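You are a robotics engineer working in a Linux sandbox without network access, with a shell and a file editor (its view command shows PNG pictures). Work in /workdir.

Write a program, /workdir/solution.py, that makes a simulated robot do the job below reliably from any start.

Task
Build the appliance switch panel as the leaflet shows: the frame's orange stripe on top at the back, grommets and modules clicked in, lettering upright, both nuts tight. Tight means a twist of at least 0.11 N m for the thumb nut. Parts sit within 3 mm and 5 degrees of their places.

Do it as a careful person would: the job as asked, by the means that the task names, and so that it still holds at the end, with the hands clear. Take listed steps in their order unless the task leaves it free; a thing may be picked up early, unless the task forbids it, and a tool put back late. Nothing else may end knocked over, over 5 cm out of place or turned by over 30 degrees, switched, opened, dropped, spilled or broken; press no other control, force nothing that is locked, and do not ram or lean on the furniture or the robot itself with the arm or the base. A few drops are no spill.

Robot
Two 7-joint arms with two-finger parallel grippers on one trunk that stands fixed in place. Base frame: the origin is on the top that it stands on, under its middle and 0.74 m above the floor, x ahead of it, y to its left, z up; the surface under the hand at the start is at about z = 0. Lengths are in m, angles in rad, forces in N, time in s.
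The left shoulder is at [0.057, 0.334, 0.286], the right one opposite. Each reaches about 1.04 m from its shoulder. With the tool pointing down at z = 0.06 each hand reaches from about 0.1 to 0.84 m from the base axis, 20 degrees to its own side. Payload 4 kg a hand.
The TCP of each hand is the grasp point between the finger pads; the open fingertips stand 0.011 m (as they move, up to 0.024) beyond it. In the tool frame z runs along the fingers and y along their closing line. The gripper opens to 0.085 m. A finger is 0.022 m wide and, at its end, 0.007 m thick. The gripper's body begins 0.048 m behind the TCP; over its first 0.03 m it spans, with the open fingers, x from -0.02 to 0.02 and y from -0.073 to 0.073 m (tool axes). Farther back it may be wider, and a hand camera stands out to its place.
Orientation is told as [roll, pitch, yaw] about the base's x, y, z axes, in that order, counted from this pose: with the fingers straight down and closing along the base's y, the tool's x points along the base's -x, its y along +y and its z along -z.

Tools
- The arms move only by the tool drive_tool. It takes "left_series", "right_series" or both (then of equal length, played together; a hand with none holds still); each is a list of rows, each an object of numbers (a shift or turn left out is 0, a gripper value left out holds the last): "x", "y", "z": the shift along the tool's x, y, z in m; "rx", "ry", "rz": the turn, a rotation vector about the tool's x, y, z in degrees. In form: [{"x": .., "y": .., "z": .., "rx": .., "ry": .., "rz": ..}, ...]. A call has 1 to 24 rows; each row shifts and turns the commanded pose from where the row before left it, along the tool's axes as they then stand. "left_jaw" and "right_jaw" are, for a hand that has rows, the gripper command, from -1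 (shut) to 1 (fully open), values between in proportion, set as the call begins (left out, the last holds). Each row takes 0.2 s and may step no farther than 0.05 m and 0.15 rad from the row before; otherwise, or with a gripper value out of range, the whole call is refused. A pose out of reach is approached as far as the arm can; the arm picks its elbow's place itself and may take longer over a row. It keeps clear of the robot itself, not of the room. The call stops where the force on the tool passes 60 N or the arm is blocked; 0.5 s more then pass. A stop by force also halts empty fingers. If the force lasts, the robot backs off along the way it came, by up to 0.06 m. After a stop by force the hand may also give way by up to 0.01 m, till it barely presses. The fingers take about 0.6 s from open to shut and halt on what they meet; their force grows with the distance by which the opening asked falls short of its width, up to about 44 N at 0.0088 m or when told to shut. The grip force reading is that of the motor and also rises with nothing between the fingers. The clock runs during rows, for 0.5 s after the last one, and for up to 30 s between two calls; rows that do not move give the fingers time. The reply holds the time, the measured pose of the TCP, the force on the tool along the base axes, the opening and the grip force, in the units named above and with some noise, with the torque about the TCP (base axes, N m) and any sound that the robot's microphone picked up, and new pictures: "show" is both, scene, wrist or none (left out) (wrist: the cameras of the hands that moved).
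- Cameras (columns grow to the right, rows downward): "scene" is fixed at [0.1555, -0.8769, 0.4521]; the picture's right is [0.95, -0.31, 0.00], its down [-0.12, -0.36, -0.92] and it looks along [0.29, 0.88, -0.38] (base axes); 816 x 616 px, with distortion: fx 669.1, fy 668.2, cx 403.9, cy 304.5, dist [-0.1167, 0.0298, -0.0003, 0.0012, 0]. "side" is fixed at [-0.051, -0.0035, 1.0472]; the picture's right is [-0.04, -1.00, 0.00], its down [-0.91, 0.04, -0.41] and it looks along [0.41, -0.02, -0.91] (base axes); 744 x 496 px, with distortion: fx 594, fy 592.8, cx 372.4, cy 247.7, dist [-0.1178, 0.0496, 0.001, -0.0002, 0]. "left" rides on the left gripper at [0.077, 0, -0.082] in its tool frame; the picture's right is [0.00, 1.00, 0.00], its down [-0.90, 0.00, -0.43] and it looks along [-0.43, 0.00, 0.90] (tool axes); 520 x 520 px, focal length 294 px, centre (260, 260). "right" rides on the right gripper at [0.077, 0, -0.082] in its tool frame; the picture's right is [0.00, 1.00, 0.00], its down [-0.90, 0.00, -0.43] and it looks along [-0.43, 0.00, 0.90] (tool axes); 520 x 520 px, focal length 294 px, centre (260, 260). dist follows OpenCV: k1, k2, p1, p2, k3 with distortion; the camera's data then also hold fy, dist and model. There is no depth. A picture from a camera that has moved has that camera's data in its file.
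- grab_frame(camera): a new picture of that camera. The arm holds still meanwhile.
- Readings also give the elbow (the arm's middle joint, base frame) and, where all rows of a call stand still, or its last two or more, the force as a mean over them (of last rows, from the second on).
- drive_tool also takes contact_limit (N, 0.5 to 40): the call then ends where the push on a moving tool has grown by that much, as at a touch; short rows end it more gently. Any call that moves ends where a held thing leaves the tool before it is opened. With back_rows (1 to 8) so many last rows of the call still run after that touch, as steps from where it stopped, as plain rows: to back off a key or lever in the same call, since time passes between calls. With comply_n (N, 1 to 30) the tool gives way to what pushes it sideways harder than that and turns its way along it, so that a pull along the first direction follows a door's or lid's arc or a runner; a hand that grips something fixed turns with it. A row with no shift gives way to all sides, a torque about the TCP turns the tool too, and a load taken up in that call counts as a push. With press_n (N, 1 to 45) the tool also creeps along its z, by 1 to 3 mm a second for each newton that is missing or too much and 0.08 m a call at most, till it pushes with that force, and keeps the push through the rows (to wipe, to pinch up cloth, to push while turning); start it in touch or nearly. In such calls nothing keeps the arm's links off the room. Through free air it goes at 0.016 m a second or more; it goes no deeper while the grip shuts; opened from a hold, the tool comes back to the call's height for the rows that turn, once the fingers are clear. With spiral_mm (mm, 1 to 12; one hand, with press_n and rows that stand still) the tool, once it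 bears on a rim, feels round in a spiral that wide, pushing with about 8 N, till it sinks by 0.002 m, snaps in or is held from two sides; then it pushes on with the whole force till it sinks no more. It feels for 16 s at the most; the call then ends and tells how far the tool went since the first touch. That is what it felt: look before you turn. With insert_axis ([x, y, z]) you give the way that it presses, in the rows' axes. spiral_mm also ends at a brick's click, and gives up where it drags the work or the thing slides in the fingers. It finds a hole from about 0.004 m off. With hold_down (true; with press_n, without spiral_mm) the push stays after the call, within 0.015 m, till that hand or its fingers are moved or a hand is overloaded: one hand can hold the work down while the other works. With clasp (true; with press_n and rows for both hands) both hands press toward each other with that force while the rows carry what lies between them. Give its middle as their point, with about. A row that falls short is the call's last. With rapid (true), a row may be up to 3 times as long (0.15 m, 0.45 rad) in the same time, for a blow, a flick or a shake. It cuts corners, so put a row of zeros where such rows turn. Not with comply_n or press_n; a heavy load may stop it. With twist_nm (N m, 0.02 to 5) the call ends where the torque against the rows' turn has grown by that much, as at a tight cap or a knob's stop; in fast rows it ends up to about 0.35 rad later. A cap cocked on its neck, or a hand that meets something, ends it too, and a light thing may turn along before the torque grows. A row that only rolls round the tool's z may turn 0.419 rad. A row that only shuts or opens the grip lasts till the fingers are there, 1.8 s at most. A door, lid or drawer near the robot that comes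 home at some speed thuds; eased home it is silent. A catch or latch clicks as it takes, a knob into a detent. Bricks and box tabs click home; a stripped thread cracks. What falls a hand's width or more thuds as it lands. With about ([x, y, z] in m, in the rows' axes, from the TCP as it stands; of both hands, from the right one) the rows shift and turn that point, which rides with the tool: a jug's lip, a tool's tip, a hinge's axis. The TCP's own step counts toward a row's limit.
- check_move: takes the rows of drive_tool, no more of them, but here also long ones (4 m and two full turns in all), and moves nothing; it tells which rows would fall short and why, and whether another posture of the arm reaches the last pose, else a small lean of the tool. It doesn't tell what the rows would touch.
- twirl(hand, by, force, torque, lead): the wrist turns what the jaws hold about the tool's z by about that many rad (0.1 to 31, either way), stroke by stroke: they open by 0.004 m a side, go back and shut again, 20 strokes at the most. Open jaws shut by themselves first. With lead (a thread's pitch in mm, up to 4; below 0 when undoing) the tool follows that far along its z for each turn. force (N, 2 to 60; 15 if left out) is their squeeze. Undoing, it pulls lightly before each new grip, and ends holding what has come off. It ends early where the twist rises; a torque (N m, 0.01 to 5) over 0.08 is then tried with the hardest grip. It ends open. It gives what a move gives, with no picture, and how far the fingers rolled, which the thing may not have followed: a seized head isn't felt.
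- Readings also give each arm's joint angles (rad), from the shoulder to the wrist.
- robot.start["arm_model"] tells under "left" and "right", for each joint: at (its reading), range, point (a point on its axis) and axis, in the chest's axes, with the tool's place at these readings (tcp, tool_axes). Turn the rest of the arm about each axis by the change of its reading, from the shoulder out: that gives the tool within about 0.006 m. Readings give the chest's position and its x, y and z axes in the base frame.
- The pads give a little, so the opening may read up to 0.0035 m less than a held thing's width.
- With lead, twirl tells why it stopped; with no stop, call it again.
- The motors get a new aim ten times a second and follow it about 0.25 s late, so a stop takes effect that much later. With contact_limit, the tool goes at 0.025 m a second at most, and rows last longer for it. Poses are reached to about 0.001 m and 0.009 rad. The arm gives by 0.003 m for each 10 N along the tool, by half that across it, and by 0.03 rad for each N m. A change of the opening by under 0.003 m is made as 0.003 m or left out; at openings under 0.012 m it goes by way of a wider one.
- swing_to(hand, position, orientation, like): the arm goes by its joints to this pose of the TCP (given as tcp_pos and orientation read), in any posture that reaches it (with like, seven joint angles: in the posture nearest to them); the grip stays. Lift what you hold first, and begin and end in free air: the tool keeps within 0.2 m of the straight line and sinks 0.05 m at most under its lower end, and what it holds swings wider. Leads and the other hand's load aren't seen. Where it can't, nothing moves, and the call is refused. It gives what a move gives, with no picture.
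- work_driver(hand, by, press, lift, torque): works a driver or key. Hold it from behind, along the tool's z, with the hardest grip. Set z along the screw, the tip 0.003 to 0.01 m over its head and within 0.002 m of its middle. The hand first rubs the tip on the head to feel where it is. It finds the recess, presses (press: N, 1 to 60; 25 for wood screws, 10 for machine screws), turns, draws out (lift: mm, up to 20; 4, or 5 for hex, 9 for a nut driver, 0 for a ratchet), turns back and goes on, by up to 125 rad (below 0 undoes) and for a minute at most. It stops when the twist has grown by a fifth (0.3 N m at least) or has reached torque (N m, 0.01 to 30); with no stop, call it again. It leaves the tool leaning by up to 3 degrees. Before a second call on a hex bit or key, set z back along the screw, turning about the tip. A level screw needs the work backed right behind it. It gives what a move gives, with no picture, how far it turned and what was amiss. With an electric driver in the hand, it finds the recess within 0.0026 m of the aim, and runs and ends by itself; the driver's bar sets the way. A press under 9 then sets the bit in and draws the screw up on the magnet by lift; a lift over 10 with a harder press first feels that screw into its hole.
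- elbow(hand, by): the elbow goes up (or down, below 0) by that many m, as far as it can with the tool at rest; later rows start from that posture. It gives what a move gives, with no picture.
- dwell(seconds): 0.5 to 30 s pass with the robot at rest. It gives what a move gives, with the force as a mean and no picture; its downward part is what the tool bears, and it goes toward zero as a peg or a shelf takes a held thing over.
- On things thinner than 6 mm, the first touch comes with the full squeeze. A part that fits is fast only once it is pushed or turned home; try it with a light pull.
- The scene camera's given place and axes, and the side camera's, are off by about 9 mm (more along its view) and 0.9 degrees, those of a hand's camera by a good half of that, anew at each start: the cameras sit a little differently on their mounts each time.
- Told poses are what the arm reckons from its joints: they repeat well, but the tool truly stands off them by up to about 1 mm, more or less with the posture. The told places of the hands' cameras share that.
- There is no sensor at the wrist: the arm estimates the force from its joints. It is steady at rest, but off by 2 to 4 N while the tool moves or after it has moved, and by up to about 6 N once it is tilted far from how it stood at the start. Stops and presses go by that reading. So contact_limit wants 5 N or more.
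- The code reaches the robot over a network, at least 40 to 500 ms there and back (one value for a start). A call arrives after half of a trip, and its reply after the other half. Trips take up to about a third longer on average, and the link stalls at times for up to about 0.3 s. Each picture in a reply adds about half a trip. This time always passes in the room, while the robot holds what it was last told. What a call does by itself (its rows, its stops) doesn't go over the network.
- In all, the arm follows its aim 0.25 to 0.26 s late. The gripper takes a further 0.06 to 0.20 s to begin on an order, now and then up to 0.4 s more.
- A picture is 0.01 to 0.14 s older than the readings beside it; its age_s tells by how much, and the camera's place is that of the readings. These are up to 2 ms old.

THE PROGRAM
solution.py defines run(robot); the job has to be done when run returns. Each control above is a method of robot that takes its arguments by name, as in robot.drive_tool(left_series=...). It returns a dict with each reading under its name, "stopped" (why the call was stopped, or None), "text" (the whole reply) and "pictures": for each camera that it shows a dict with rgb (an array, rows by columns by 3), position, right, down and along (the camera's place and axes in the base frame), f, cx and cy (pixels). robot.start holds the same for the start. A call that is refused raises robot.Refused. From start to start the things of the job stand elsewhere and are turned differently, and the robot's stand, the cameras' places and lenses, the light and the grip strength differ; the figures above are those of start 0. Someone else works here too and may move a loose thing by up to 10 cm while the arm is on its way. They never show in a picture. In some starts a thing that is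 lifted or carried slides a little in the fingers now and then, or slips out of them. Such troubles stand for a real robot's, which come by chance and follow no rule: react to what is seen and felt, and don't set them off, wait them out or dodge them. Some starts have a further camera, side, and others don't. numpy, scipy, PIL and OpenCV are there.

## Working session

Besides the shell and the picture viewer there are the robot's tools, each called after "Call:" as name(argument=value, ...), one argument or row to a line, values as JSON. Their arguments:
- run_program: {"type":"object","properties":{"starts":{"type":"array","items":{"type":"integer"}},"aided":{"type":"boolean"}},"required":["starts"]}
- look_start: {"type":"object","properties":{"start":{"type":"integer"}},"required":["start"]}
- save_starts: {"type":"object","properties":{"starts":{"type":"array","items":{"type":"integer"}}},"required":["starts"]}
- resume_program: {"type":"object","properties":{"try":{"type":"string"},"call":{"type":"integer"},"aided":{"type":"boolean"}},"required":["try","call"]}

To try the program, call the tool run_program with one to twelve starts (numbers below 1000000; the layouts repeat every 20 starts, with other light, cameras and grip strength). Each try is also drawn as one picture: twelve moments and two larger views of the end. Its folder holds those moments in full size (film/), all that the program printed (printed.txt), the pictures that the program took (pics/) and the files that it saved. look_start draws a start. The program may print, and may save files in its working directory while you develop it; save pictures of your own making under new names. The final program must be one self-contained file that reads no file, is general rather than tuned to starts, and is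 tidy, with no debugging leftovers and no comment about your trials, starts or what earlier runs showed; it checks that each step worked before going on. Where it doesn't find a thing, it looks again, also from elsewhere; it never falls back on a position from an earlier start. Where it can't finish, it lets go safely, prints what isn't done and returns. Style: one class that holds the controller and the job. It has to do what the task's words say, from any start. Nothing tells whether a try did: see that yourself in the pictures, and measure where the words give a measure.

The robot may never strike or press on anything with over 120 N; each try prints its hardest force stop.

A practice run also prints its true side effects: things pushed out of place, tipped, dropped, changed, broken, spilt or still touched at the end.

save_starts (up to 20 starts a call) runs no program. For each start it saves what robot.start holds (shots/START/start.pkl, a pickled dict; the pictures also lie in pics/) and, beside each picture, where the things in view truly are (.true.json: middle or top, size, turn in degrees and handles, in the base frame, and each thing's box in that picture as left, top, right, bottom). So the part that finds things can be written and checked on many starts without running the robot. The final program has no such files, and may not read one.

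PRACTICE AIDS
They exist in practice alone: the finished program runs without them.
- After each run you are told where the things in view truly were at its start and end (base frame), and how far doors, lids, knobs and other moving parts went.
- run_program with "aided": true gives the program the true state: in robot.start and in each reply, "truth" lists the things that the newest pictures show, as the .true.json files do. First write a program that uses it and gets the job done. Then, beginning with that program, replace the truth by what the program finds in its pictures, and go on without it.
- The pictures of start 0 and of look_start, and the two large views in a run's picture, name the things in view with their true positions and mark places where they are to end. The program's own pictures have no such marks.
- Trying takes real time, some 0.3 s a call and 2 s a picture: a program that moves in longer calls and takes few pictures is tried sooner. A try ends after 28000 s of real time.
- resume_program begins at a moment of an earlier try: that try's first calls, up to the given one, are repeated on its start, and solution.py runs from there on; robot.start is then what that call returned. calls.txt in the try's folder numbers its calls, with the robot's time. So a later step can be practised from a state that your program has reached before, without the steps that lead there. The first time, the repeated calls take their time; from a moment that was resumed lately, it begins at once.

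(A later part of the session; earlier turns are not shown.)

```bash
cd /workdir; cat src/3_*.py
```

```text
# How each paint looks beside the bench: lightness and its spread, warmth, greenness,
# and the spread along and across its hue.
LOOKS = {
    BENCH: (-0.15, 0.28, 0.0, 0.0, 0.035, 0.014),
    WHITE: (0.0, 0.38, -0.135, -0.027, 0.04, 0.016),
    CAVITY: (-0.5, 0.4, -0.15, -0.027, 0.05, 0.018),
    BLUE: (-0.5, 0.35, -0.95, -0.1, 0.26, 0.05),
    YELLOW: (-0.3, 0.3, 1.2, 0.48, 0.3, 0.05),
    GREEN: (-0.6, 0.35, -0.38, 0.45, 0.16, 0.06),
    BLACK: (-1.15, 0.26, -0.25, -0.04, 0.07, 0.025),
    RED: (-0.65, 0.35, 0.72, -0.39, 0.22, 0.06),
    BROWN: (-0.68, 0.34, 0.28, -0.05, 0.08, 0.028),
    BRASS: (-0.25, 0.35, 0.65, 0.16, 0.17, 0.04),
    SLATE: (-0.55, 0.32, -0.24, -0.04, 0.05, 0.018),
    ORANGE: (-0.22, 0.28, 1.05, 0.08, 0.22, 0.06),
    BOARD: (0.15, 0.25, 0.09, 0.012, 0.035, 0.014),
    STEEL: (0.1, 0.4, -0.19, -0.036, 0.05, 0.018),
    HOLE: (-0.8, 0.25, 0.0, 0.0, 0.12, 0.025),
}

# The ways in which a thing can lie, as its direction that then points down.
FLAT, OVERTURNED = (0, 0, -1), (0, 0, 1)
RESTS = {
    'grommet': [FLAT, OVERTURNED, (1, 0, 0)],
    'nut': [FLAT, OVERTURNED, (1, 0, 0)],
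    'carrier': [FLAT, (1, 0, 0), (0, 1, 0)],
    'module': [FLAT, (1, 0, -0.075), (0, 1, -0.135), OVERTURNED],
    'rocker': [FLAT, (1, 0, -0.075), (-1, 0, -0.075), (0, 1, -0.135), (0, -1, -0.135), (0, 0.13, 1)],
}
SLANTS = [(1, 0, -1), (0, 1, -1), (1, 0, 1), (0, 1, 1), (1, 1, 0)]
# The height and the half sizes of the rectangles by which the large things are found.
OUTLINES = {'box': [(BOARD_TOP, 100, 95), (RIM_TOP, 69, 69)], 'frame': [(8, 69, 69)], 'cover': [(11, 73, 73)]}
KEY_PAINT = {'frame': SLATE, 'cover': BRASS, 'yellow rocker': YELLOW, 'green rocker': GREEN, 'blue rocker': BLUE,
             'black rocker': BLACK, 'fuse module': WHITE, 'brown carrier': BROWN, 'red carrier': RED,
             'grommet': BLACK, 'nut': BRASS}
ROCKERS = ['blue rocker', 'yellow rocker', 'green rocker', 'black rocker']
CARRIERS = ['brown carrier', 'red carrier']
ROUND, HANDED = ('grommet', 'nut'), ROCKERS + ['frame']
# A round outline is easily seen where there is none, so it has to fit better than others.
ROUND_MERIT = 0.68
LYING = np.diag([0.01, 0.01, 0.2, 5, 5, 0.2])
LOOSE = np.diag([0.1, 0.1, 0.1, 6, 6, 6])
ASKEW = np.diag([0.25, 0.25, 0.25, 6, 6, 6])


def family(kind):
    return kind.split()[-1]


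def spins(kind):
    """The turns in which a part may be fitted."""
    return [np.eye(4)] + [HALF_TURN] * (kind not in HANDED)


def resting_level(kind):
    return BATTEN_TOP if kind in OUTLINES else 0


def core_of(kind, where):
    """The room that the inner part of a thing takes."""
    model = SHAPES[kind]
    return boxes(where, model.middle[:, None] + (model.span - model.middle[:, None]) * 0.6)


def tumbled(kind, where, vector):
    """A thing's pose after a turn about its middle."""
    middle = pose(SHAPES[kind].middle)
    return where @ middle @ pose(axes=turn(vector)) @ inverse(middle)


def twin(kind, where):
    """The pose that is easily taken for this one: end for end if the thing is round, else turned round."""
    return tumbled(kind, where, np.pi * (X if kind in ROUND else Z))


def facing_leaflet(where):
    """Of the two poses in which the box looks alike, the one with its back away from the robot."""
    return where if where[0, 1] > 0 else where @ HALF_TURN


def tints(rgb):
    """Lightness, warmth and greenness of each pixel, on a logarithmic scale."""
    red, green, blue = np.moveaxis(np.log(cv2.GaussianBlur(rgb, (0, 0), 0.7) + 12), 2, 0)
    light = (red + green + blue) / 3
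    return np.stack([light, red - blue + 0.1 * light, green - (red + blue) / 2], 2)


def likeness(view, paint):
    """How much each pixel looks like a paint, from 0 to 1."""
    if paint not in view.likeness:
        light, light_spread, warmth, green, along, across = LOOKS[paint]
        hue = unit(np.array([warmth, green] if np.hypot(warmth, green) > 0.3 else [1, 0.17]))
        scale = np.array([[1 / light_spread, 0, 0], [0, *hue / along], [0, -hue[1] / across, hue[0] / across]])
        shift = -scale @ (view.bench + (light, warmth, green))
        distance = np.square(cv2.transform(view.tints, np.c_[scale, shift])).sum(2)
        view.likeness[paint] = 1 / (1 + (distance / 9) ** 3)
    return view.likeness[paint]


def evidence(view, paint):
    """What each pixel says for a thing of this paint being there rather than none."""
    return (likeness(view, paint) - 0.4 - 0.3 * likeness(view, BENCH)) * ~view.hidden


def laid(model, down, angle, at):
    """The pose of a model that lies with one direction down and its middle over a point."""
    down = unit(np.array(down, float))
    axes = turn(angle * Z) @ turn(np.pi * X if down[2] > 0.999 else swing(down, -Z))
    middle = axes @ model.middle
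    return pose(at - middle * (1, 1, 0) - Z * (model.corners @ axes[2]).min(), axes)


def patch(view, point, radius, cells):
    """A square grid of pixels round a point, no finer than the picture, and its step."""
    centre, depth = project(view, point)
    half = radius * view.focal / depth * 1.15
    step = max(2 * half / cells, 1)
    line = np.arange(-np.ceil(half / step), np.ceil(half / step) + 1) * step
    return np.stack(np.meshgrid(line, line), 2) + np.rint(centre), step


def seeds(view, kind, height, taken):
    """Points of a level where the picture has about a thing's worth of its paint, the likeliest first."""
    model = SHAPES[kind]
    level = height + model.middle[2]
    size = model.radius * view.focal / (view.camera[2, 3] - level)
    shrink = max(size / 6, 1)
    paint = cv2.resize(likeness(view, KEY_PAINT[kind]) * ~(view.hidden | taken), None, fx=1 / shrink, fy=1 / shrink,
                       interpolation=cv2.INTER_AREA)
    near, wide = (cv2.GaussianBlur(paint, (0, 0), size / shrink * k, borderType=cv2.BORDER_CONSTANT) for k in (0.4, 1.2))
    peak = near - wide
    v, u = np.nonzero((peak == cv2.dilate(peak, np.ones((9, 9), np.uint8))) & (peak > 0.07))
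    order = np.argsort(-peak[v, u])
    return ground(view, (np.c_[u, v][order] + 0.5) * shrink - 0.5, level) * (1, 1, 0) + height * Z


def guesses(view, kind, at, rests):
    """The poses near a point in which a thing's paints and edges cover the picture best."""
    model = SHAPES[kind]
    middle = at + model.middle[2] * Z
    pixels, step = patch(view, middle, model.radius, 34)
    slack = int(len(pixels) * 0.4)
    line = np.arange(-(len(pixels) // 2) - slack, len(pixels) // 2 + slack + 1) * step
    centre = pixels[len(pixels) // 2, len(pixels) // 2]
    window = np.stack(np.meshgrid(line, line), 2) + centre
    paints = np.unique(model.paints)
    maps = [pick_from(cv2.blur(evidence(view, paint), (int(step),) * 2), window) for paint in paints]
    colours = pick_from(cv2.blur(view.tints, (int(step),) * 2), window)
    seen = ~pick_from(view.hidden, window, True)
    for axis in (0, 1):
        contrast = np.linalg.norm(np.gradient(colours, axis=axis), axis=2)
        maps.append(np.float32(np.minimum(contrast / 0.08, 1) - 0.45) * seen * 2.5)
    maps = np.stack(maps, 2)
    found = []
    for down in rests:
        plain = down in (FLAT, OVERTURNED) and kind not in HANDED
        angles = [0] if plain and kind in ROUND else np.arange(0, 180 if plain else 360, 12)
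        tried = []
        for angle in np.radians(angles):
            where = laid(model, down, angle, at)
            face = render(view, model, where, pixels.reshape(-1, 2))[1].reshape(pixels.shape[:2])
            facet = np.where(face < 0, -1, model.facets[face])
            masks = [(model.paints[face] == paint) & (face >= 0) for paint in paints]
            masks += [(np.gradient(facet, axis=axis) != 0) / 2 for axis in (0, 1)]
            worth = cv2.matchTemplate(maps, np.float32(np.stack(masks, 2)), cv2.TM_CCORR)
            _, best, _, corner = cv2.minMaxLoc(worth)
            shift = np.diff(ground(view, centre + np.outer([0, step], np.subtract(corner, slack)), middle[2]), axis=0)
            tried.append((best, pose(shift[0]) @ where))
        found += [guess for k, guess in enumerate(tried)
                  if guess[0] >= max(tried[k - 1][0], tried[(k + 1) % len(tried)][0])]
    found.sort(key=lambda guess: -guess[0])
    return [where for worth, where in found[:8] if worth > max(0.5 * found[0][0], 0)]


def outline_guesses(view, kind, at, spread):
    """The poses near a point in which the rectangles of a large thing lie best on the picture's edges."""
    cell = 2.5
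    line = np.arange(-spread - 110, spread + 110, cell)
    grid = np.stack(np.meshgrid(line, line, 0), 3)[:, :, 0]
    image = view.tints @ np.float32([1, 1, 0])
    image[view.hidden] = np.nan
    best, where = -1, None
    for angle in np.radians(np.arange(0, 180 if kind == 'box' else 90, 2)):
        level, worth = pose(at, turn(angle * Z)), 0
        for height, *half in OUTLINES[kind]:
            pixels = np.float32(project(view, moved(lifted(level, height), grid))[0])
            top = cv2.remap(image, pixels, None, cv2.INTER_LINEAR, borderValue=np.nan)
            for axis, (offset, length) in zip((1, 0), (half, half[::-1])):
                step = np.nan_to_num(np.abs(np.gradient(top, axis=axis))).clip(0, 0.1)
                side = cv2.blur(step, (2, int(2 * length / cell))[::1 if axis else -1])
                worth = worth + sum(np.roll(side, sign * round(offset / cell), axis) for sign in (-1, 1))
        worth[np.abs(grid).max(2) > spread] = 0
        if worth.max() > best:
            best, where = worth.max(), level @ pose(grid.reshape(-1, 3)[worth.argmax()])
    return [where @ pose(axes=turn(k * QUARTER * Z)) for k in range(4 if kind == 'frame' else 2)]


def slanted_guesses(views, kind, spot):
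    """The poses near a spot, at any slant, in which a plate covers its paints best in several views at once."""
    model, line = SHAPES[kind], np.linspace(-80, 80, 17)
    points = np.stack(np.meshgrid(line, line, model.span[2, 1] - 3), 3).reshape(-1, 3)
    face = cast(model, 1e4 * Z, points - 1e4 * Z)[1]
    masks = {paint: (model.paints[face] == paint) & (face >= 0) for paint in np.unique(model.paints)}
    weights = np.transpose([mask / mask.sum() - 0.5 * ~mask / (~mask).sum() for mask in masks.values()])
    maps = [np.dstack([cv2.blur((likeness(view, paint) - 0.4) * ~view.hidden, (9, 9)) for paint in masks])
            for view in views]
    chance, spread = np.random.default_rng(0), np.array([0.35, 0.35, 1.5, 50, 50, 20])
    best = np.tile([0, 0, 0, *spot[:2], 50], (40, 1))
    for share in 0.85 ** np.arange(24):
        tried = np.vstack([best, np.repeat(best, 25, 0) + chance.normal(size=(25 * len(best), 6)) * spread * share])
        axes = (Rotation.from_rotvec(tried[:, :3] * (1, 1, 0)) * Rotation.from_rotvec(tried[:, :3] * Z)).as_matrix()
        places = points @ axes.transpose(0, 2, 1) + tried[:, None, 3:]
        worth = sum(np.tensordot(pick_from(shown, project(view, places)[0]), weights) for view, shown in zip(views, maps))
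        best = tried[np.argsort(-worth)[:len(best)]]
    return [pose(best[0, 3:], axes[worth.argmax()] @ turn(k * QUARTER * Z)) for k in range(4)]


def appraise(view, kind, where):
    """How well a thing in a pose explains a view."""
    model = SHAPES[kind]
    middle = moved(where, model.middle)
    grid, step = patch(view, middle, model.radius * 1.2, 80)
    pixels = grid.reshape(-1, 2)
    depths, face = render(view, model, where, pixels)
    depth = project(view, middle)[1]
    points = view.camera[:3, 3] + rays_through(view, pixels) * np.where(face < 0, depth, depths)[:, None]
    seen = ~out_of_sight(view, points, pixels)
    inside = (face >= 0) & seen
    match, leak = np.zeros(len(face)), np.zeros(len(face))
    for paint in np.unique(model.paints[face[inside]]):
        like = pick_from(likeness(view, paint), pixels)
        match[model.paints[face] == paint] = like[model.paints[face] == paint]
        leak = np.maximum(leak, like)
    silhouette = np.uint8(face >= 0).reshape(grid.shape[:2])
    near, far = (cv2.dilate(silhouette, np.ones((size, size), np.uint8)).ravel() > 0 for size in (3, 9))
    border = far & ~near & seen
    bench = pick_from(likeness(view, BENCH), pixels)
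    worth = (match - 0.4 - 0.3 * bench)[inside].sum() * (step * depth / view.focal / model.radius) ** 2
    head = inside & (model.owner[face] >= 2 if family(kind) in ('rocker', 'module') else model.paints[face] != WHITE)
    found = Record(kind=kind, where=where, middle=middle, depth=depth, head=pixels[head], worth=worth,
                   shown=inside.sum() / max((face >= 0).sum(), 1), match=match[inside].sum() / max(inside.sum(), 1),
                   leak=(leak * (1 - bench))[border].sum() / max(border.sum(), 1), edges=edge_support(view, model, where))
    # Only the modules are about as likely to lie as to stand.
    unusual = (1 - where[2, 2]) * (0.06 if kind in ROUND else 0.03 if kind in CARRIERS or where[2, 2] < -0.5 else 0)
    found.score = found.edges + 0.15 * worth - unusual
    found.merit = found.edges - 0.5 * found.leak + 0.5 * min(found.match - 0.65, 0)
    found.sound = found.match > 0.35 and found.merit > (ROUND_MERIT if kind in ROUND and abs(where[2, 2]) > 0.5 else 0.48)
    return found


def refit(view, kind, where):
    """A thing fitted to the edges near a pose, and appraised."""
    if kind in OUTLINES:
        freedom, reaches = LYING + np.diag([0, 0, 0, 0, 0, 6]) if kind == 'box' else LOOSE, (4, 3, 2, 1.5, 1, 1)
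    else:
        size = view.focal / project(view, where[:3, 3])[1]
        freedom, reaches = LYING, (np.clip(2.5 * size, 2.5, 6), 2, 1.5, 1)
    return appraise(view, kind, align([view], SHAPES[kind], where, freedom, reaches))


def candidates(view, kind, at, spread=45):
    """A thing's likely poses over a point, fitted and appraised."""
    tried = outline_guesses(view, kind, at, spread) if kind in OUTLINES else guesses(view, kind, at, RESTS[family(kind)])
    return [refit(view, kind, where) for where in tried]


def best_of(findings):
    return max(findings, key=lambda found: found.score, default=None)


def dark_headed(view, where):
    """Whether a module's head is darker than its body on the side that faces the camera, however they shine."""
    eye = unit(moved(inverse(where), view.camera[:3, 3]) - 20 * Z)
    axis = np.abs(eye[:2]).argmax()
    points = np.zeros((2, 5, 3))
    points[..., 1 - axis] = np.linspace(-7, 7, 5)
    points[..., axis] = np.sign(eye[axis]) * (11.3, 17.5)[axis]
    points[..., 2] = [[31], [11]]
    pixels = project(view, moved(where, points))[0]
    head, body = pick_from(view.tints[..., 0], pixels)
    return abs(eye[axis]) > 0.35 and not pick_from(view.hidden, pixels, True).any() and np.median(body - head) > 0.25


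def shading_lead(view, kind, where):
    """How much better a pose than its twin explains the light and shade on a thing of one colour."""
    model = SHAPES[kind]
    grid, step = patch(view, moved(where, model.middle), model.radius, 80)
    pixels = grid.reshape(-1, 2)
    faces = [render(view, model, one, pixels)[1].reshape(grid.shape[:2]) for one in (where, twin(kind, where))]
    inside = (np.min(faces, 0) >= 0) & ~pick_from(view.hidden, grid, True)
    inside = cv2.erode(np.uint8(inside), np.ones((5, 5), np.uint8)) > 0
    if inside.sum() < 100:
        return 0
    light, errors = pick_from(view.tints[..., 0], grid[inside]), []
    for face in faces:
        looks = cv2.GaussianBlur(np.float32(np.dstack([model.normals[face], model.paints[face]])), (0, 0), 0.9 / step)
        terms = np.c_[looks[inside], grid[inside], np.ones(len(light))]
        errors.append(np.std(light - terms @ np.linalg.lstsq(terms, light, rcond=1e-8)[0]) + 1e-3)
    return np.log(errors[1] / errors[0])


def look_alikes(kind):
    """The kinds that differ from a kind by little more than their colour, itself among them."""
    return next((kinds for kinds in (ROCKERS + ['fuse module'], CARRIERS) if kind in kinds), [kind])
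```

```bash
cd /workdir; cat src/4_*.py
```

```text
# ---------------------------------------------------------------- arms and hands

HANDS = ('left', 'right')
DOWN = np.diag([1.0, -1, -1])
UPPER_ARM, FOREARM, WRIST_BACK = 420, 314, 310
LINK_RADII = 52, 45
NEAREST, FARTHEST = 256, 716
WIDEST = 85
STILL = {'x': 0.0}
MAST = np.vstack([boxes(pose(), [(-47, 47, -47, 47, 0, 55), (-125, 45, -28, 28, 55, 115)]),
                  boxes(pose((-10, 0, 100), turn(-0.24 * Y)), [(-20, 20, -20, 20, 0, 700)])])


def hand_axes(heading, lean=0):
    """A hand that points down with its camera toward a heading, then leans toward the camera's side."""
    return turn(heading * Z) @ turn(lean * Y) @ DOWN


def split_axes(axes):
    """A hand's axes as a tilt (a rotation vector) and a heading."""
    tilt = swing(-Z, axes[:, 2])
    return tilt, bearing(turn(-tilt) @ axes[:, 0])


def finger_length(gap):
    """How far the fingertips stand beyond the TCP at an opening."""
    return np.sqrt(57.5 ** 2 - (gap / 2 - 5.6) ** 2) - 33


def hand_boxes(where, gap):
    """The room that a hand takes: fingers, linkage, body, camera and wrist."""
    tip, half = finger_length(gap), gap / 2
    spans = []
    for side in (-1, 1):
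        spans += [(-11, 11, side * half, side * (half + 7.5), tip - 38, tip),
                  (-8, 8, side * (half + 7), side * (half + 14), tip - 42, tip - 6),
                  (-16, 16, side * half, side * (half + 33), tip - 62, tip - 38)]
    return boxes(where, spans + [(-20, 20, -77, 77, -95, -48), (-42, 42, -42, 42, -330, -98),
                                 (-57, -36, -20, 20, -121, -84), (40, 99, -16, 16, -125, -84),
                                 (30, 83, -52, 52, -175, -138)])


def link_boxes(shoulder, elbow, wrist):
    """The room that the upper arm and the forearm take."""
    return np.vstack([boxes(pose(start, turn(swing(Z, unit(end - start)))),
                            [(-half, half, -half, half, 0, np.linalg.norm(end - start) + half)])
                      for start, end, half in zip((shoulder, elbow), (elbow, wrist), LINK_RADII)])


def steps_along(start, path):
    """Poses, each within one row of the last, that lead from a pose through others."""
    steps = []
    for goal in path:
        vector = turn_vector(start[:3, :3].T @ goal[:3, :3])
        way = goal[:3, 3] - start[:3, 3]
        count = int(max(np.ceil(np.linalg.norm(way) / 45), np.ceil(np.linalg.norm(vector) / 0.14), 1))
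        steps += [pose(start[:3, 3] + way * share, start[:3, :3] @ turn(vector * share))
                  for share in np.arange(1, count + 1) / count]
        start = goal
    return steps


def rows_along(start, steps):
    changes = [inverse(one) @ other for one, other in zip([start] + steps, steps)]
    values = [np.r_[change[:3, 3] / 1000, np.degrees(turn_vector(change[:3, :3]))].tolist() for change in changes]
    return [dict(zip(('x', 'y', 'z', 'rx', 'ry', 'rz'), row)) for row in values]


def arm_of(start, hand):
    """An arm's joints in the base frame, as they stand at the start."""
    model = start['arm_model'][hand]
    chest = pose(1000 * np.array(start['chest position']), np.transpose(start['chest axes']))
    points = moved(chest, 1000 * np.array(model['point']))
    tool = pose(1000 * np.array(model['tcp']), Rotation.from_matrix(np.transpose(model['tool_axes'])).as_matrix())
    arm = Record(angles=np.array(model['at']), limits=np.transpose(model['range']), points=points, tool=chest @ tool,
                 axes=np.array([unit(chest[:3, :3] @ axis) for axis in model['axis']]),
                 shoulder=np.r_[points[0, :2], points[1, 2]], side=np.sign(points[0, 1]))
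    # With all angles at zero the arm points straight up, and each joint turns about y or z, one way or the other.
    arm.senses = np.sign((Y + Z) @ stance(arm, np.zeros(7)).jacobian[3:])
    return arm


def stance(arm, angles):
    """An arm at some joint angles: its tool's pose, its joints' places, its Jacobian and its room to the limits."""
    chain, points, axes = np.eye(4), [], []
    for point, axis, change in zip(arm.points, arm.axes, angles - arm.angles):
        points.append(moved(chain, point))
        axes.append(chain[:3, :3] @ axis)
        spin = turn(axis * change)
        chain = chain @ pose(point - spin @ point, spin)
    tool, points, axes = chain @ arm.tool, np.array(points), np.array(axes)
    return Record(angles=angles, tool=tool, joints=points[1::2],
                  jacobian=np.c_[np.cross(axes, tool[:3, 3] - points) / 1000, axes].T,
                  spare=min((angles - arm.limits[0]).min(), (arm.limits[1] - angles).min()))


def tracked(arm, now, goal):
    """The stance after the least motion of the joints that brings the tool to a pose nearby, as the robot does it."""
    for share in (0.5, 1, 1):
        error = np.r_[(goal - now.tool)[:3, 3] / 1000, turn_vector(goal[:3, :3] @ now.tool[:3, :3].T)]
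        step = now.jacobian.T @ np.linalg.solve(now.jacobian @ now.jacobian.T + 1e-5 * np.eye(6), error)
        now = stance(arm, now.angles + share * step)
    return now


def posture(arm, where):
    """An arm with its elbow up and its hand in a pose: its joints, their reach, and the wrist's bend and roll."""
    wrist = where[:3, 3] - WRIST_BACK * where[:3, 2]
    reach = np.linalg.norm(wrist - arm.shoulder)
    ahead = (wrist - arm.shoulder) / reach
    along = min(max((UPPER_ARM ** 2 - FOREARM ** 2 + reach ** 2) / (2 * reach), -UPPER_ARM), UPPER_ARM)
    elbow = arm.shoulder + along * ahead + np.sqrt(UPPER_ARM ** 2 - along ** 2) * unit(Z - ahead * ahead[2])
    forearm = unit(wrist - elbow) @ where[:3, :3]
    return Record(joints=(arm.shoulder, elbow, wrist), reach=reach, bend=np.arccos(forearm[2]),
                  roll=np.arctan2(-forearm[1], forearm[0]))


def plain_stance(arm, where):
    """The stance for a pose of the hand in which the elbow is up and neither the upper arm nor the wrist is twisted."""
    plain = posture(arm, where)
    upper_arm, forearm = map(unit, np.diff(plain.joints, axis=0))
    outward = unit((plain.joints[2] - arm.shoulder) * (1, 1, 0))
    side = np.cross(Z, outward)
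    angles = np.array([bearing(outward), np.arctan2(upper_arm @ outward, upper_arm[2]), 0, np.arccos(upper_arm @ forearm),
                       np.arctan2(where[:3, 2] @ side, where[:3, 2] @ np.cross(side, forearm)), plain.bend, plain.roll])
    return tracked(arm, stance(arm, angles * arm.senses), where)


def to_polar(arm, where):
    """A hand's pose as the wrist's distance and bearing from the shoulder, and the hand's height, roll and tilt."""
    tilt, heading = split_axes(where[:3, :3])
    wrist = where[:3, 3] - WRIST_BACK * where[:3, 2] - arm.shoulder
    angle = bearing(wrist)
    return np.array([np.hypot(*wrist[:2]), angle, where[2, 3], angle - heading, *(turn(-angle * Z) @ tilt)[:2]])


def from_polar(arm, values):
    """The pose for such values, with the wrist kept within the arm's reach."""
    radius, angle, height, roll, *tilt = values
    axes = turn(angle * Z) @ turn([*tilt, 0]) @ hand_axes(-roll)
    rise = height - WRIST_BACK * axes[2, 2] - arm.shoulder[2]
    radius = np.clip(radius, *np.sqrt(np.maximum(np.square([NEAREST + 8, FARTHEST]) - rise ** 2, 150 ** 2)))
    return pose(arm.shoulder + turn(angle * Z) @ (radius, 0, rise) + WRIST_BACK * axes[:, 2], axes)


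def arc(arm, start, end):
    """Poses about a row apart from one set of polar values to another."""
    coarse = [from_polar(arm, values) for values in np.linspace(start, end, 5)]
    rows = 4 * (np.array([apart(*pair) for pair in zip(coarse, coarse[1:])]) / (44, 0.135)).max()
    return [from_polar(arm, values) for values in np.linspace(start, end, int(rows) + 2)[1:]]


# ---------------------------------------------------------------- the panel and its parts

# The panel as the leaflet shows it, step by step: each part's kind and its seat in the panel's axes.
STEPS = ([('grommet', (x, 0, 15)) for x in (-HOLE_X, HOLE_X)] + [('frame', (0, 0, RIM_TOP))]
         + [(kind, (x, ROW_Y, 44)) for kind, x in zip(ROCKERS, SLOT_XS)]
         + [('fuse module', (x, -ROW_Y, 44)) for x in SLOT_XS]
         + [(kind, (x, -ROW_Y, 60.5)) for kind, x in zip(CARRIERS * 2, SLOT_XS)]
         + [('cover', (0, 0, COVER_TOP - 11))] + [('nut', (x, 0, COVER_TOP)) for x in (-STUD_X, STUD_X)])
# The room that the box takes, about where the leaflet leans behind it, and the wall behind that, in the panel's axes.
BOX_WALLS = [(-100, 100, -95, 95, 0, BOARD_TOP)] + [span for side in (-1, 1) for span in (
    (side * 67.8, side * 70, -70, 70, 0, RIM_TOP), (-70, 70, side * 67.8, side * 70, 0, RIM_TOP))]
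BOX_ROOM = BOX_WALLS + [span for side in (-1, 1) for span in (
    (side * 55, side * 68, -6, 6, RIM_TOP - 3, RIM_TOP), (side * 58, side * 63.2, -2.6, 2.6, RIM_TOP, STUD_TOP))]
SLOPE = pose((0, 235, 0), turn(-np.radians(30) * X))
WALL = [(-2000, 2000, 425, 600, 0, 2000)]
# Points of the bench to look at for parts, in the panel's axes, and the cells in which its free places are kept.
LOOKOUTS = [(-370, 120, 0), (-320, -140, 0), (-130, 130, 0), (-90, -190, 0),
            (90, -190, 0), (130, 130, 0), (320, -140, 0), (350, 120, 0)]
# The distance and the camera's headings for a first look over the bench, and for a second.
SWEEPS = [(320, (0, np.pi, -QUARTER)), (260, (QUARTER, 2.4, 0.7, -2.4, -0.7))]
# The views of a thing from all round, each as the camera's heading, the hand's lean and the distance.
ROUND_TOUR = [(2.0, -0.23, 330), (1.0, 0.25, 260), (0, -0.5, 240), (-1.1, 0, 230), (-2.2, 0.2, 270)]
BENCH_GRID = np.stack(np.meshgrid(np.arange(-200, 900, 5.0), np.arange(-750, 750, 5.0), 0, indexing='ij'), 3)[:, :, 0]

# The grips in which a part is fitted: the fingertips' place on it, the hand's heading and the width between the pads.
SEAT_GRIPS = {
    'grommet': [((0, 0, 7), 0, 26)],
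    'frame': [((0, y, 1), -QUARTER, 55) for y in (-ROW_Y, ROW_Y)],
    'rocker': [((0, 0, 25.5), 0, 34)],
    'module': [((0, 0, 25.5), 0, 34)],
    'carrier': [((0, 0, 21), 0, 24)],
    'cover': [((0, 0, 6.5), 0, 26)] + [((x, y, 6.5), 0, 22.5) for x in (-30, 0, 30) for y in (-61.5, 61.5)]
    + [((x, y, 6.5), QUARTER, 20) for x in (-62.8, 62.8) for y in (-ROW_Y, ROW_Y)],
    'nut': [((0, 0, 7), 0, 15.5)],
}
# The grips in which a part is stood up or shifted: its widths along x, y and z, and the height of its waist.
WAISTS = {'grommet': (26, 26, 18, 11), 'rocker': (25, 42, 40, 22), 'module': (25, 42, 35.3, 22),
          'carrier': (12, 24, 31, 18), 'nut': (15.5, 15.5, 17.6, 11)}
# The height of a part's bottom at which it meets the rim of its seat, and the force that drives it home.
ENTRIES = {'grommet': (FLOOR_TOP, 45), 'frame': (STUD_TOP, 10), 'rocker': (FRAME_TOP, 45), 'module': (FRAME_TOP, 45),
           'carrier': (79.3, 22), 'nut': (STUD_TOP, 5)}
PLAY, CARRIER_TOP = 9, 91.5
# The height of the fingertips while they turn a nut, just clear of the modules, and the twist that it gets, in N m.
NUT_GRIP, NUT_TORQUE = 83, 0.2


def seat_grips(kind):
    """The hand's poses on a part, in the part's axes, in which it can be fitted, each with its width and cost."""
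    leans = (0, -0.14, 0.14, -0.3, 0.3) if kind in OUTLINES else (0,)
    for spin, (tips, heading, width), lean in product((0, np.pi), SEAT_GRIPS[family(kind)], leans):
        axes = hand_axes(heading + spin, lean)
        at_edge = np.hypot(*tips[:2]) > 60
        yield pose(tips + 7 * abs(lean) * Z - axes[:, 2] * finger_length(width), axes), width, 14 * abs(lean) + 20 * at_edge


def waist_grips(kind, where):
    """The hand's poses on a part, in the part's axes, in which it can be taken up from how it lies."""
    model, (*widths, height) = SHAPES[kind], WAISTS[family(kind)]
    floor = moved(where, model.corners)[:, 2].min()
    for axis, width, middle, cost in zip(where[:3, :3].T, widths, (height, height, widths[2] / 2), (0, 0, 3)):
        if abs(axis[2]) > 0.4:
            continue
        waist, across = moved(where, middle * Z), unit(np.cross(axis, Z))
        level = turn(swing(unit(axis * (1, 1, 0)), axis))
        shifts = [0 * Z] + [model.radius / 4 * way for way in (across, -across, Z)]
        choices = [(lean, shift) for lean in (0, -0.35, 0.35, 0.52, -0.7, -1.0) for shift in shifts[:1 if lean else 4]]
        for heading in bearing(axis) + np.array([-QUARTER, QUARTER]):
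            for lean, shift in choices:
                axes = level @ hand_axes(heading, lean)
                depth = min((waist[2] - floor - 2.5 - 11 * abs(np.sin(lean))) / np.cos(lean), 7)
                at = waist + shift - axes[:, 2] * (finger_length(width) - depth)
                yield inverse(where) @ pose(at, axes), width, cost + abs(lean) + max(3 - depth, 0) / 2 + 2 * shift.any()


def rough_grips(kind, where):
    """The hand's poses on a part, in the part's axes, in which it can be got out of a tight place anyhow."""
    corners, middle = moved(where, SHAPES[kind].corners), moved(where, SHAPES[kind].middle)
    for heading, lean in product(np.radians(range(0, 360, 15)), (0, -0.35, 0.35)):
        axes = hand_axes(heading, lean)
        across = (corners - middle) @ axes[:, 1]
        width, centre = np.ptp(across), middle + axes[:, 1] * (across.min() + across.max()) / 2
        for depth in (5, 1, -3):
            at = centre - axes[:, 2] * (finger_length(width) - depth)
            yield inverse(where) @ pose(at, axes), width, 24 + width / 4 - depth / 2 + 3 * abs(lean)


def can_rest(kind, down, grip, width):
    """Whether a hand can set a part down on the bench with one of its directions down."""
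    tool = laid(SHAPES[kind], down, 0, np.zeros(3)) @ grip
    return tool[2, 2] < -0.36 and lowest(hand_boxes(tool, width)) > 0.3


def pad_freedom(tool, where, gap):
    """The twists by which a part is likely to be off between the pads."""
    lever = where[:3, 3] - moved(tool, (finger_length(gap) - 5) * Z)
    turns = tool[:3, :3].T * np.array([[0.009], [0.015], [0.008]])
    shifts = tool[:3, :3].T * np.array([[1], [0.4], [0.4]])
    return np.vstack([np.c_[turns, np.cross(turns, lever)], np.c_[0 * shifts, shifts]])
```

```bash
cd /workdir; cat src/5_*.py src/6_*.py
```

```text
class Setback(Exception):
    """A step went wrong and may be tried again."""


class PanelBuilder:
    """Holds the controller of both arms, what is known of the bench, and the job."""

    def __init__(self, robot):
        self.robot, self.reading, self.heard = robot, robot.start, ''
        self.arms = {hand: arm_of(robot.start, hand) for hand in HANDS}
        self.told_mount = {hand: inverse(self.tool(hand)) @ self.told_camera(robot.start['pictures'][hand])
                           for hand in HANDS}
        self.mount, self.panel, self.bench_tint = dict(self.told_mount), {}, {}
        self.fixtures = np.vstack([MAST] + [boxes(pose(arm.shoulder), [(-48, 48, -48, 48, -arm.shoulder[2], 50)])
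                                            for arm in self.arms.values()])
        self.wall, self.leaflet = boxes(pose(), []), boxes(pose(), [])
        self.free = np.zeros(BENCH_GRID.shape[:2], bool)
        self.parts, self.fitted, self.held, self.lost = [], [], None, None
        self.rests, self.refused, self.landings, self.parked = [], [], [], set()
        self.shifts = {hand: cycle((0, 0.5, -0.3, 0.25)) for hand in HANDS}

    # ------------------------------------------------------------ readings

    def tool(self, hand):
        axes = Rotation.from_euler('xyz', self.reading[hand + '_orientation']).as_matrix() @ np.diag([-1, 1, -1])
        return pose(1000 * np.array(self.reading[hand + '_tcp_pos']), axes)

    def gap(self, hand):
        return 1000 * self.reading[hand + '_gripper_width']

    def stance(self, hand):
        return stance(self.arms[hand], np.array(self.reading[hand + '_joint angles']))

    def roll(self, hand):
        return self.arms[hand].senses[6] * self.reading[hand + '_joint angles'][6]

    @staticmethod
    def told_camera(picture):
        axes = np.stack([picture['right'], picture['down'], picture['along']], 1)
        return pose(1000 * np.array(picture['position']), Rotation.from_matrix(axes).as_matrix())

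    def note(self, reply):
        """Keeps the readings and sounds of a reply, and gives why its call was stopped."""
        self.reading = reply
        self.heard += str(reply.get('heard') or '')
        return reply['stopped']

    # ------------------------------------------------------------ room and reach

    def obstacles(self, but=None):
        """All that stands on the bench."""
        known = [self.room_of(part) for part in self.parts + self.fitted if part is not but]
        return np.vstack([self.fixtures, self.leaflet] + known)

    @staticmethod
    def room_of(part):
        return boxes(part.where, SHAPES[part.kind].span)

    def load(self, tool):
        """The room that the held part takes with the hand in a pose."""
        return boxes(tool @ inverse(self.held.grip), SHAPES[self.held.kind].pieces) if self.held else boxes(tool, [])

    def body(self, tool, gap):
        return np.vstack([hand_boxes(tool, gap), self.load(tool)])

    def other_arm(self, hand):
        """The room that the arm takes which is not this hand's."""
        other = HANDS[hand == 'left']
        return np.vstack([link_boxes(*self.stance(other).joints), hand_boxes(self.tool(other), self.gap(other))])

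    def leeway(self, joints, body, other):
        """The room that an arm has to spare toward the mast, the wall, the leaflet and the other arm."""
        middles = np.linspace(joints[:2], joints[1:], 14).reshape(-1, 3)
        gaps = distances(middles, np.vstack([MAST, self.wall, self.leaflet])).min(1).reshape(-1, 2) - LINK_RADII
        return min(gaps.min() - 12, clearance(np.vstack([link_boxes(*joints), body]), other) - 12)

    def has_room(self, hand, where, spare=4):
        """Whether an arm has room for a pose of its hand, once the other one is parked."""
        upper_arm = boxes(pose(self.arms[HANDS[hand == 'left']].shoulder), [(-70, 70, -70, 70, 0, UPPER_ARM)])
        return self.leeway(posture(self.arms[hand], where).joints, hand_boxes(where, WIDEST), upper_arm) > spare

    def strain(self, hand, where):
        """How awkward a pose is for an arm: 0 at ease, inf out of reach."""
        arm = posture(self.arms[hand], where)
        if not (NEAREST <= arm.reach <= FARTHEST and arm.bend < 1.95 and abs(arm.roll) < 2.97):
            return np.inf
        if any(one == hand and within(where, failed, 30, 0.3) for one, failed in self.refused):
            return 40
        return (max(290 - arm.reach, arm.reach - 640, 0) / 40 + max(0.45 - arm.bend, arm.bend - 1.75, 0) * 6
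                + max(abs(arm.roll) - 2.6, 0) * 4)

    # ------------------------------------------------------------ routes

    def paths(self, hand, goal, gap):
        """Yields free ways for a hand up, round and down to a pose: direct ones first, then with the arm drawn in."""
        arm, start, room = self.arms[hand], self.tool(hand), np.vstack([self.obstacles(), self.wall])
        rolls = self.roll(hand), posture(arm, goal).roll
        change = rolls[1] - rolls[0]
        for laps, widest in product((0, -np.sign(change)), (None, 420, 300, 190)):
            for height in (58, 108, 160, 220, 285):
                ends = [lifted(where, max(height - lowest(self.body(where, gap)), 0)) for where in (start, goal)]
                first, last = (to_polar(arm, where) for where in ends)
                last[3] = first[3] + change + wrapped(last[3] - first[3] - change) + 2 * np.pi * laps
                drawn = [(min(end[0], widest), end[1], height + 50, end[3] - roll + np.clip(roll, -2, 2), 0, 0)
                         for end, roll in zip((first, last), rolls) if widest]
                stops = [first, *drawn, last]
                across = [where for pair in zip(stops, stops[1:]) for where in arc(arm, *pair)]
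                bodies = (self.body(where, gap) for where in ends[:1] + across[:-1])
                if keeps_clear(min(lowest(body) - 25, clearance(body, room) - 12) for body in bodies):
                    yield [ends[0], *across[:-1], across[-1] if apart(ends[1], goal)[0] > 20 else goal, goal]
                    break

    def rehearse(self, hand, path):
        """Follows a path with the arm's model, and gives its legs, or None where the arm would not get through.

        A leg is a run of poses, and may end in a swing that brings a drifting arm back to its plain stance.
        """
        arm, other, room = self.arms[hand], self.other_arm(hand), np.vstack([self.obstacles(), self.wall])
        stances, legs = [self.stance(hand)], [Record(poses=[], swing=None)]

        def is_free(now):
            body = self.body(now.tool, self.gap(hand))
            return min(lowest(body) - 25, clearance(body, room) - 15, self.leeway(now.joints, body, other)) > 0

        steps = steps_along(self.tool(hand), path)
        for where in steps:
            last, plain = stances[-1], plain_stance(arm, where)
            now = tracked(arm, last, where)
            drift = np.abs(plain.angles - now.angles)
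            if drift[:6].max() > 0.6 and drift.max() < 3.3 and plain.spare > 0.05 and where is not steps[-1]:
                between = [stance(arm, angles) for angles in np.linspace(last.angles, plain.angles, int(5 * drift.max()))]
                if all(is_free(one) and apart(one.tool, where)[0] < 130 for one in between):
                    stances.append(plain)
                    legs[-1].swing = plain
                    legs.append(Record(poses=[], swing=None))
                    continue
            if now.spare < -0.3 or np.abs(now.angles - last.angles).max() > 1.1 or apart(now.tool, where)[0] > 3:
                return None
            stances.append(now)
            legs[-1].poses.append(where)
        margins = (self.leeway(now.joints, self.body(now.tool, WIDEST), other) for now in stances)
        return legs if stances[-1].spare > 0.02 and keeps_clear(margins) else None

    def reaches(self, hand, path):
        """Asks the robot whether a hand can follow a path from where it is."""
        start = self.tool(hand)
        steps = steps_along(start, path or [start])
        rows = rows_along(start, steps[::-1][::len(steps) // 24 + 1][::-1])
        try:
            return 'fall short' not in self.robot.check_move(**{hand + '_series': rows})['text']
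        except self.robot.Refused:
            return True

    # ------------------------------------------------------------ moves

    def play(self, hand, rows, gap=None, **options):
        """Plays rows, in as many calls as they need, and gives why they were stopped."""
        if gap is not None:
            options[hand + '_jaw'] = float(np.clip(2 * gap / WIDEST - 1, -1, 1))
        for first in range(0, len(rows), 24):
            stopped = self.note(self.robot.drive_tool(**options, **{hand + '_series': rows[first:first + 24]}))
            self.check_load()
            if stopped:
                break
        return self.reading['stopped']

    def rows_to(self, hand, path):
        return rows_along(self.tool(hand), steps_along(self.tool(hand), path))

    def follow(self, hand, path, gap=None, **options):
        return self.play(hand, self.rows_to(hand, path), gap, **options)

    def rise(self, hand, height):
        self.follow(hand, [lifted(self.tool(hand), height)])

    def settle(self, hand, goal, tolerance=0.4):
        """Corrects the hand's pose until it reads as a goal nearby."""
        for _ in range(3):
            distance, angle = apart(self.tool(hand), goal)
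            if distance < tolerance and angle < 0.02 * tolerance:
                break
            self.play(hand, self.rows_to(hand, [goal]) + [STILL])

    def set_gap(self, hand, gap):
        self.play(hand, [STILL] * 3, gap)

    def swing(self, hand, goal):
        """Takes an arm by its joints to a stance, and gives why that was stopped."""
        orientation = Rotation.from_matrix(goal.tool[:3, :3] @ np.diag([-1, 1, -1])).as_euler('xyz')
        try:
            self.note(self.robot.swing_to(hand=hand, position=(goal.tool[:3, 3] / 1000).tolist(),
                                          orientation=orientation.tolist(), like=goal.angles.tolist()))
        except self.robot.Refused:
            return None
        self.check_load()
        return self.reading['stopped']

    def travel(self, hand, goal, gap=None):
        """Takes a hand through free air to a pose, with the other one out of the way. Tells whether it got there."""
        self.park(HANDS[hand == 'left'])
        self.parked.discard(hand)
        arrived = self.cross(hand, goal, gap)
        if not arrived:
            self.refused.append((hand, goal))
        return arrived

    def cross(self, hand, goal, gap=None):
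        """Takes a hand to a pose by the first route that works, and plans anew where a later leg of it does not."""
        for _ in range(3):
            routes = (self.rehearse(hand, path) for path in self.paths(hand, goal, max(self.gap(hand), gap or 0)))
            legs = next((legs for legs in routes if legs and self.reaches(hand, legs[0].poses)), None)
            if not legs:
                return False
            for leg in legs:
                if leg is not legs[0] and not self.reaches(hand, leg.poses):
                    break
                if leg.poses and self.follow(hand, leg.poses, gap) or leg.swing and self.swing(hand, leg.swing):
                    return False
            distance, angle = apart(self.tool(hand), goal)
            if distance < 12 and angle < 0.06:
                return True
        return False

    def parking_places(self, hand):
        """Poses of a hand on its own side that are well clear of the wall; none while the wall's place is unknown."""
        arm, roll = self.arms[hand], np.clip(self.roll(hand), -2, 2)
        places = [from_polar(arm, (370, angle * arm.side, 220, roll, 0, 0)) for angle in (1.5, 2.0, 2.4)]
        return [where for where in places
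                if len(self.wall) and clearance(hand_boxes(where, WIDEST), self.wall, 100) > 90]

    def park(self, hand):
        if hand not in self.parked and any(self.cross(hand, where) for where in self.parking_places(hand)):
            self.parked.add(hand)

    def check_load(self):
        part = self.held
        if part and (self.gap(part.hand) < part.width - 6 or 'left the tool' in (self.reading['stopped'] or '')):
            self.lose(part, self.tool(part.hand))
            raise Setback(f'the {part.kind} slipped out of the fingers')

    # ------------------------------------------------------------ looking

    def photo(self, hand):
        """A view from a hand's camera, with the hand at rest."""
        self.play(hand, [STILL], show='wrist')
        picture = self.reading['pictures'][hand]
        axes = self.told_camera(picture)[:3, :3] @ self.told_mount[hand][:3, :3].T
        return self.develop(hand, picture['rgb'], picture['f'], pose(self.tool(hand)[:3, 3], axes), self.gap(hand))

    def develop(self, hand, rgb, focal, tool, gap):
        """Makes a view of a picture: what the fingers hide in it, and its colours beside the bench's."""
        view = Record(hand=hand, rgb=np.float32(rgb), focal=focal, centre=(np.array(rgb.shape[1::-1]) - 1) / 2,
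                      tool=tool, camera=tool @ self.mount[hand], likeness={}, blockers=np.zeros((0, 5, 3)))
        view.hidden = footprint(view, hand_boxes(tool, gap)[:7], 3 if hand in self.panel else 25)
        view.tints = tints(view.rgb)
        pixels, depth = project(view, BENCH_GRID[60:156:2, 45:255:2].reshape(-1, 3))
        covered = view.hidden | footprint(view, np.vstack([self.obstacles(), self.load(tool)]), 4)
        sample = pick_from(view.tints, pixels[(depth > 1) & ~pick_from(covered, pixels, True)])
        if len(sample) > 150:
            self.bench_tint[hand] = np.median(sample, 0)
        view.bench = self.bench_tint.setdefault(hand, np.median(view.tints, (0, 1)))
        return view

    def viewpoint(self, hand, target, distance, heading, lean):
        """The hand's pose that puts a point in the part of the picture that is clear of the fingers."""
        axes = hand_axes(heading, lean)
        return pose(target - axes @ moved(self.mount[hand], distance * unit(np.array([0, -0.2, 1]))), axes)

    def look(self, hand, target, distance, headings, leans=(-0.23, -0.5, 0.1, -0.8)):
        """A view of a point from the best of some headings and leans, or None where none can be reached."""
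        room, here = np.vstack([self.obstacles(), self.wall]), self.tool(hand)
        choices = []
        for rank, lean in enumerate(leans):
            for heading in headings:
                where = self.viewpoint(hand, target, distance, heading, lean)
                choices.append((self.strain(hand, where) + 1.5 * rank + 0.2 * apart(here, where)[1], where))
        choices.sort(key=lambda choice: choice[0])
        fitting = [where for cost, where in choices if cost < 40 and self.has_room(hand, where)
                   and min(clearance(hand_boxes(where, WIDEST), room), lowest(hand_boxes(where, WIDEST))) > 20]
        for where in fitting[:3]:
            if self.travel(hand, where, WIDEST):
                return self.photo(hand)
        return None

    def find_box(self):
        """Finds the box from high above, and gives its pose with y toward the leaflet."""
        for hand, x, y in (('right', 340, 0), ('right', 300, -150), ('left', 300, 150), ('right', 450, -100)):
            target = np.array([x, y, 0.0])
            view = self.look(hand, target, 440, (QUARTER, -QUARTER, np.pi))
            best = view and max(candidates(view, 'box', target, spread=220), key=lambda found: found.edges)
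            if best and best.edges > 0.55 and best.match > 0.5 and best.shown > 0.7:
                return facing_leaflet(levelled(best.where))
        raise RuntimeError('the box was not found')

    def look_round(self, hand, target, nearer=0):
        """Views of a point from all round, from other sides than the last time."""
        outward, side = bearing(target - self.arms[hand].shoulder), self.arms[hand].side
        views, shift = [], next(self.shifts[hand])
        for offset, lean, distance in ROUND_TOUR:
            headings = outward - side * offset + shift + np.array([0, 0.4, -0.4])
            views.append(self.look(hand, target, distance - nearer, headings, (lean, lean / 2, -0.23)))
        return [view for view in views if view]

    def calibrate(self, hand, panel):
        """Views the box from all round, and fits its pose together with the seat of the hand's camera."""
        views = self.look_round(hand, panel[:3, 3] + 25 * Z)
        if not self.fit_mount(hand, views, panel):
            return []
        return [self.develop(hand, view.rgb, view.focal, view.tool, WIDEST) for view in views]

    def fit_mount(self, hand, views, panel):
        model = SHAPES['box']
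        if len(views) < 3:
            return False
        found = [[box for height in (-8, 0, 8) for box in candidates(view, 'box', panel[:3, 3] + height * Z, spread=35)]
                 for view in views]

        def best_along(axis):
            return [max(some, key=lambda box: box.edges * (abs(box.where[:3, 0] @ axis) > 0.95)) for some in found]

        best = max(map(best_along, panel[:3, :2].T), key=lambda some: sum(box.edges for box in some))
        panel = facing_leaflet(levelled(max(best, key=lambda box: box.edges).where))
        sightings = [(view, project(view, moved(facing_leaflet(box.where), model.corners))[0])
                     for view, box in zip(views, best) if box.edges > 0.5 and abs(box.where[:3, 0] @ panel[:3, 0]) > 0.95]
        if len(sightings) < 3:
            return False
        scales = np.array([[0.002, 0.002, 0.05, 10, 10, 0.4], [0.015, 0.015, 0.015, 6, 6, 8]])

        def misfit(twists):
            corners = moved(nudged(panel, twists[:6] * scales[0]), model.corners)
            errors = [twists]
            for view, pixels in sightings:
                view.camera = view.tool @ self.mount[hand] @ nudged(np.eye(4), twists[6:] * scales[1])
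                errors.append((project(view, corners)[0] - pixels).ravel() / 8)
            return np.concatenate(errors)

        twists = least_squares(misfit, np.zeros(12)).x
        misfit(twists)
        views = [view for view, _ in sightings]
        panel = align(views, model, nudged(panel, twists[:6] * scales[0]), np.diag(scales[0]),
                      (3, 2, 1.5, 1, 1), np.diag(scales[1]))
        if np.median([edge_support(view, model, panel) for view in views]) < 0.55:
            return False
        self.panel[hand], self.mount[hand] = panel, inverse(views[0].tool) @ views[0].camera
        return True
```

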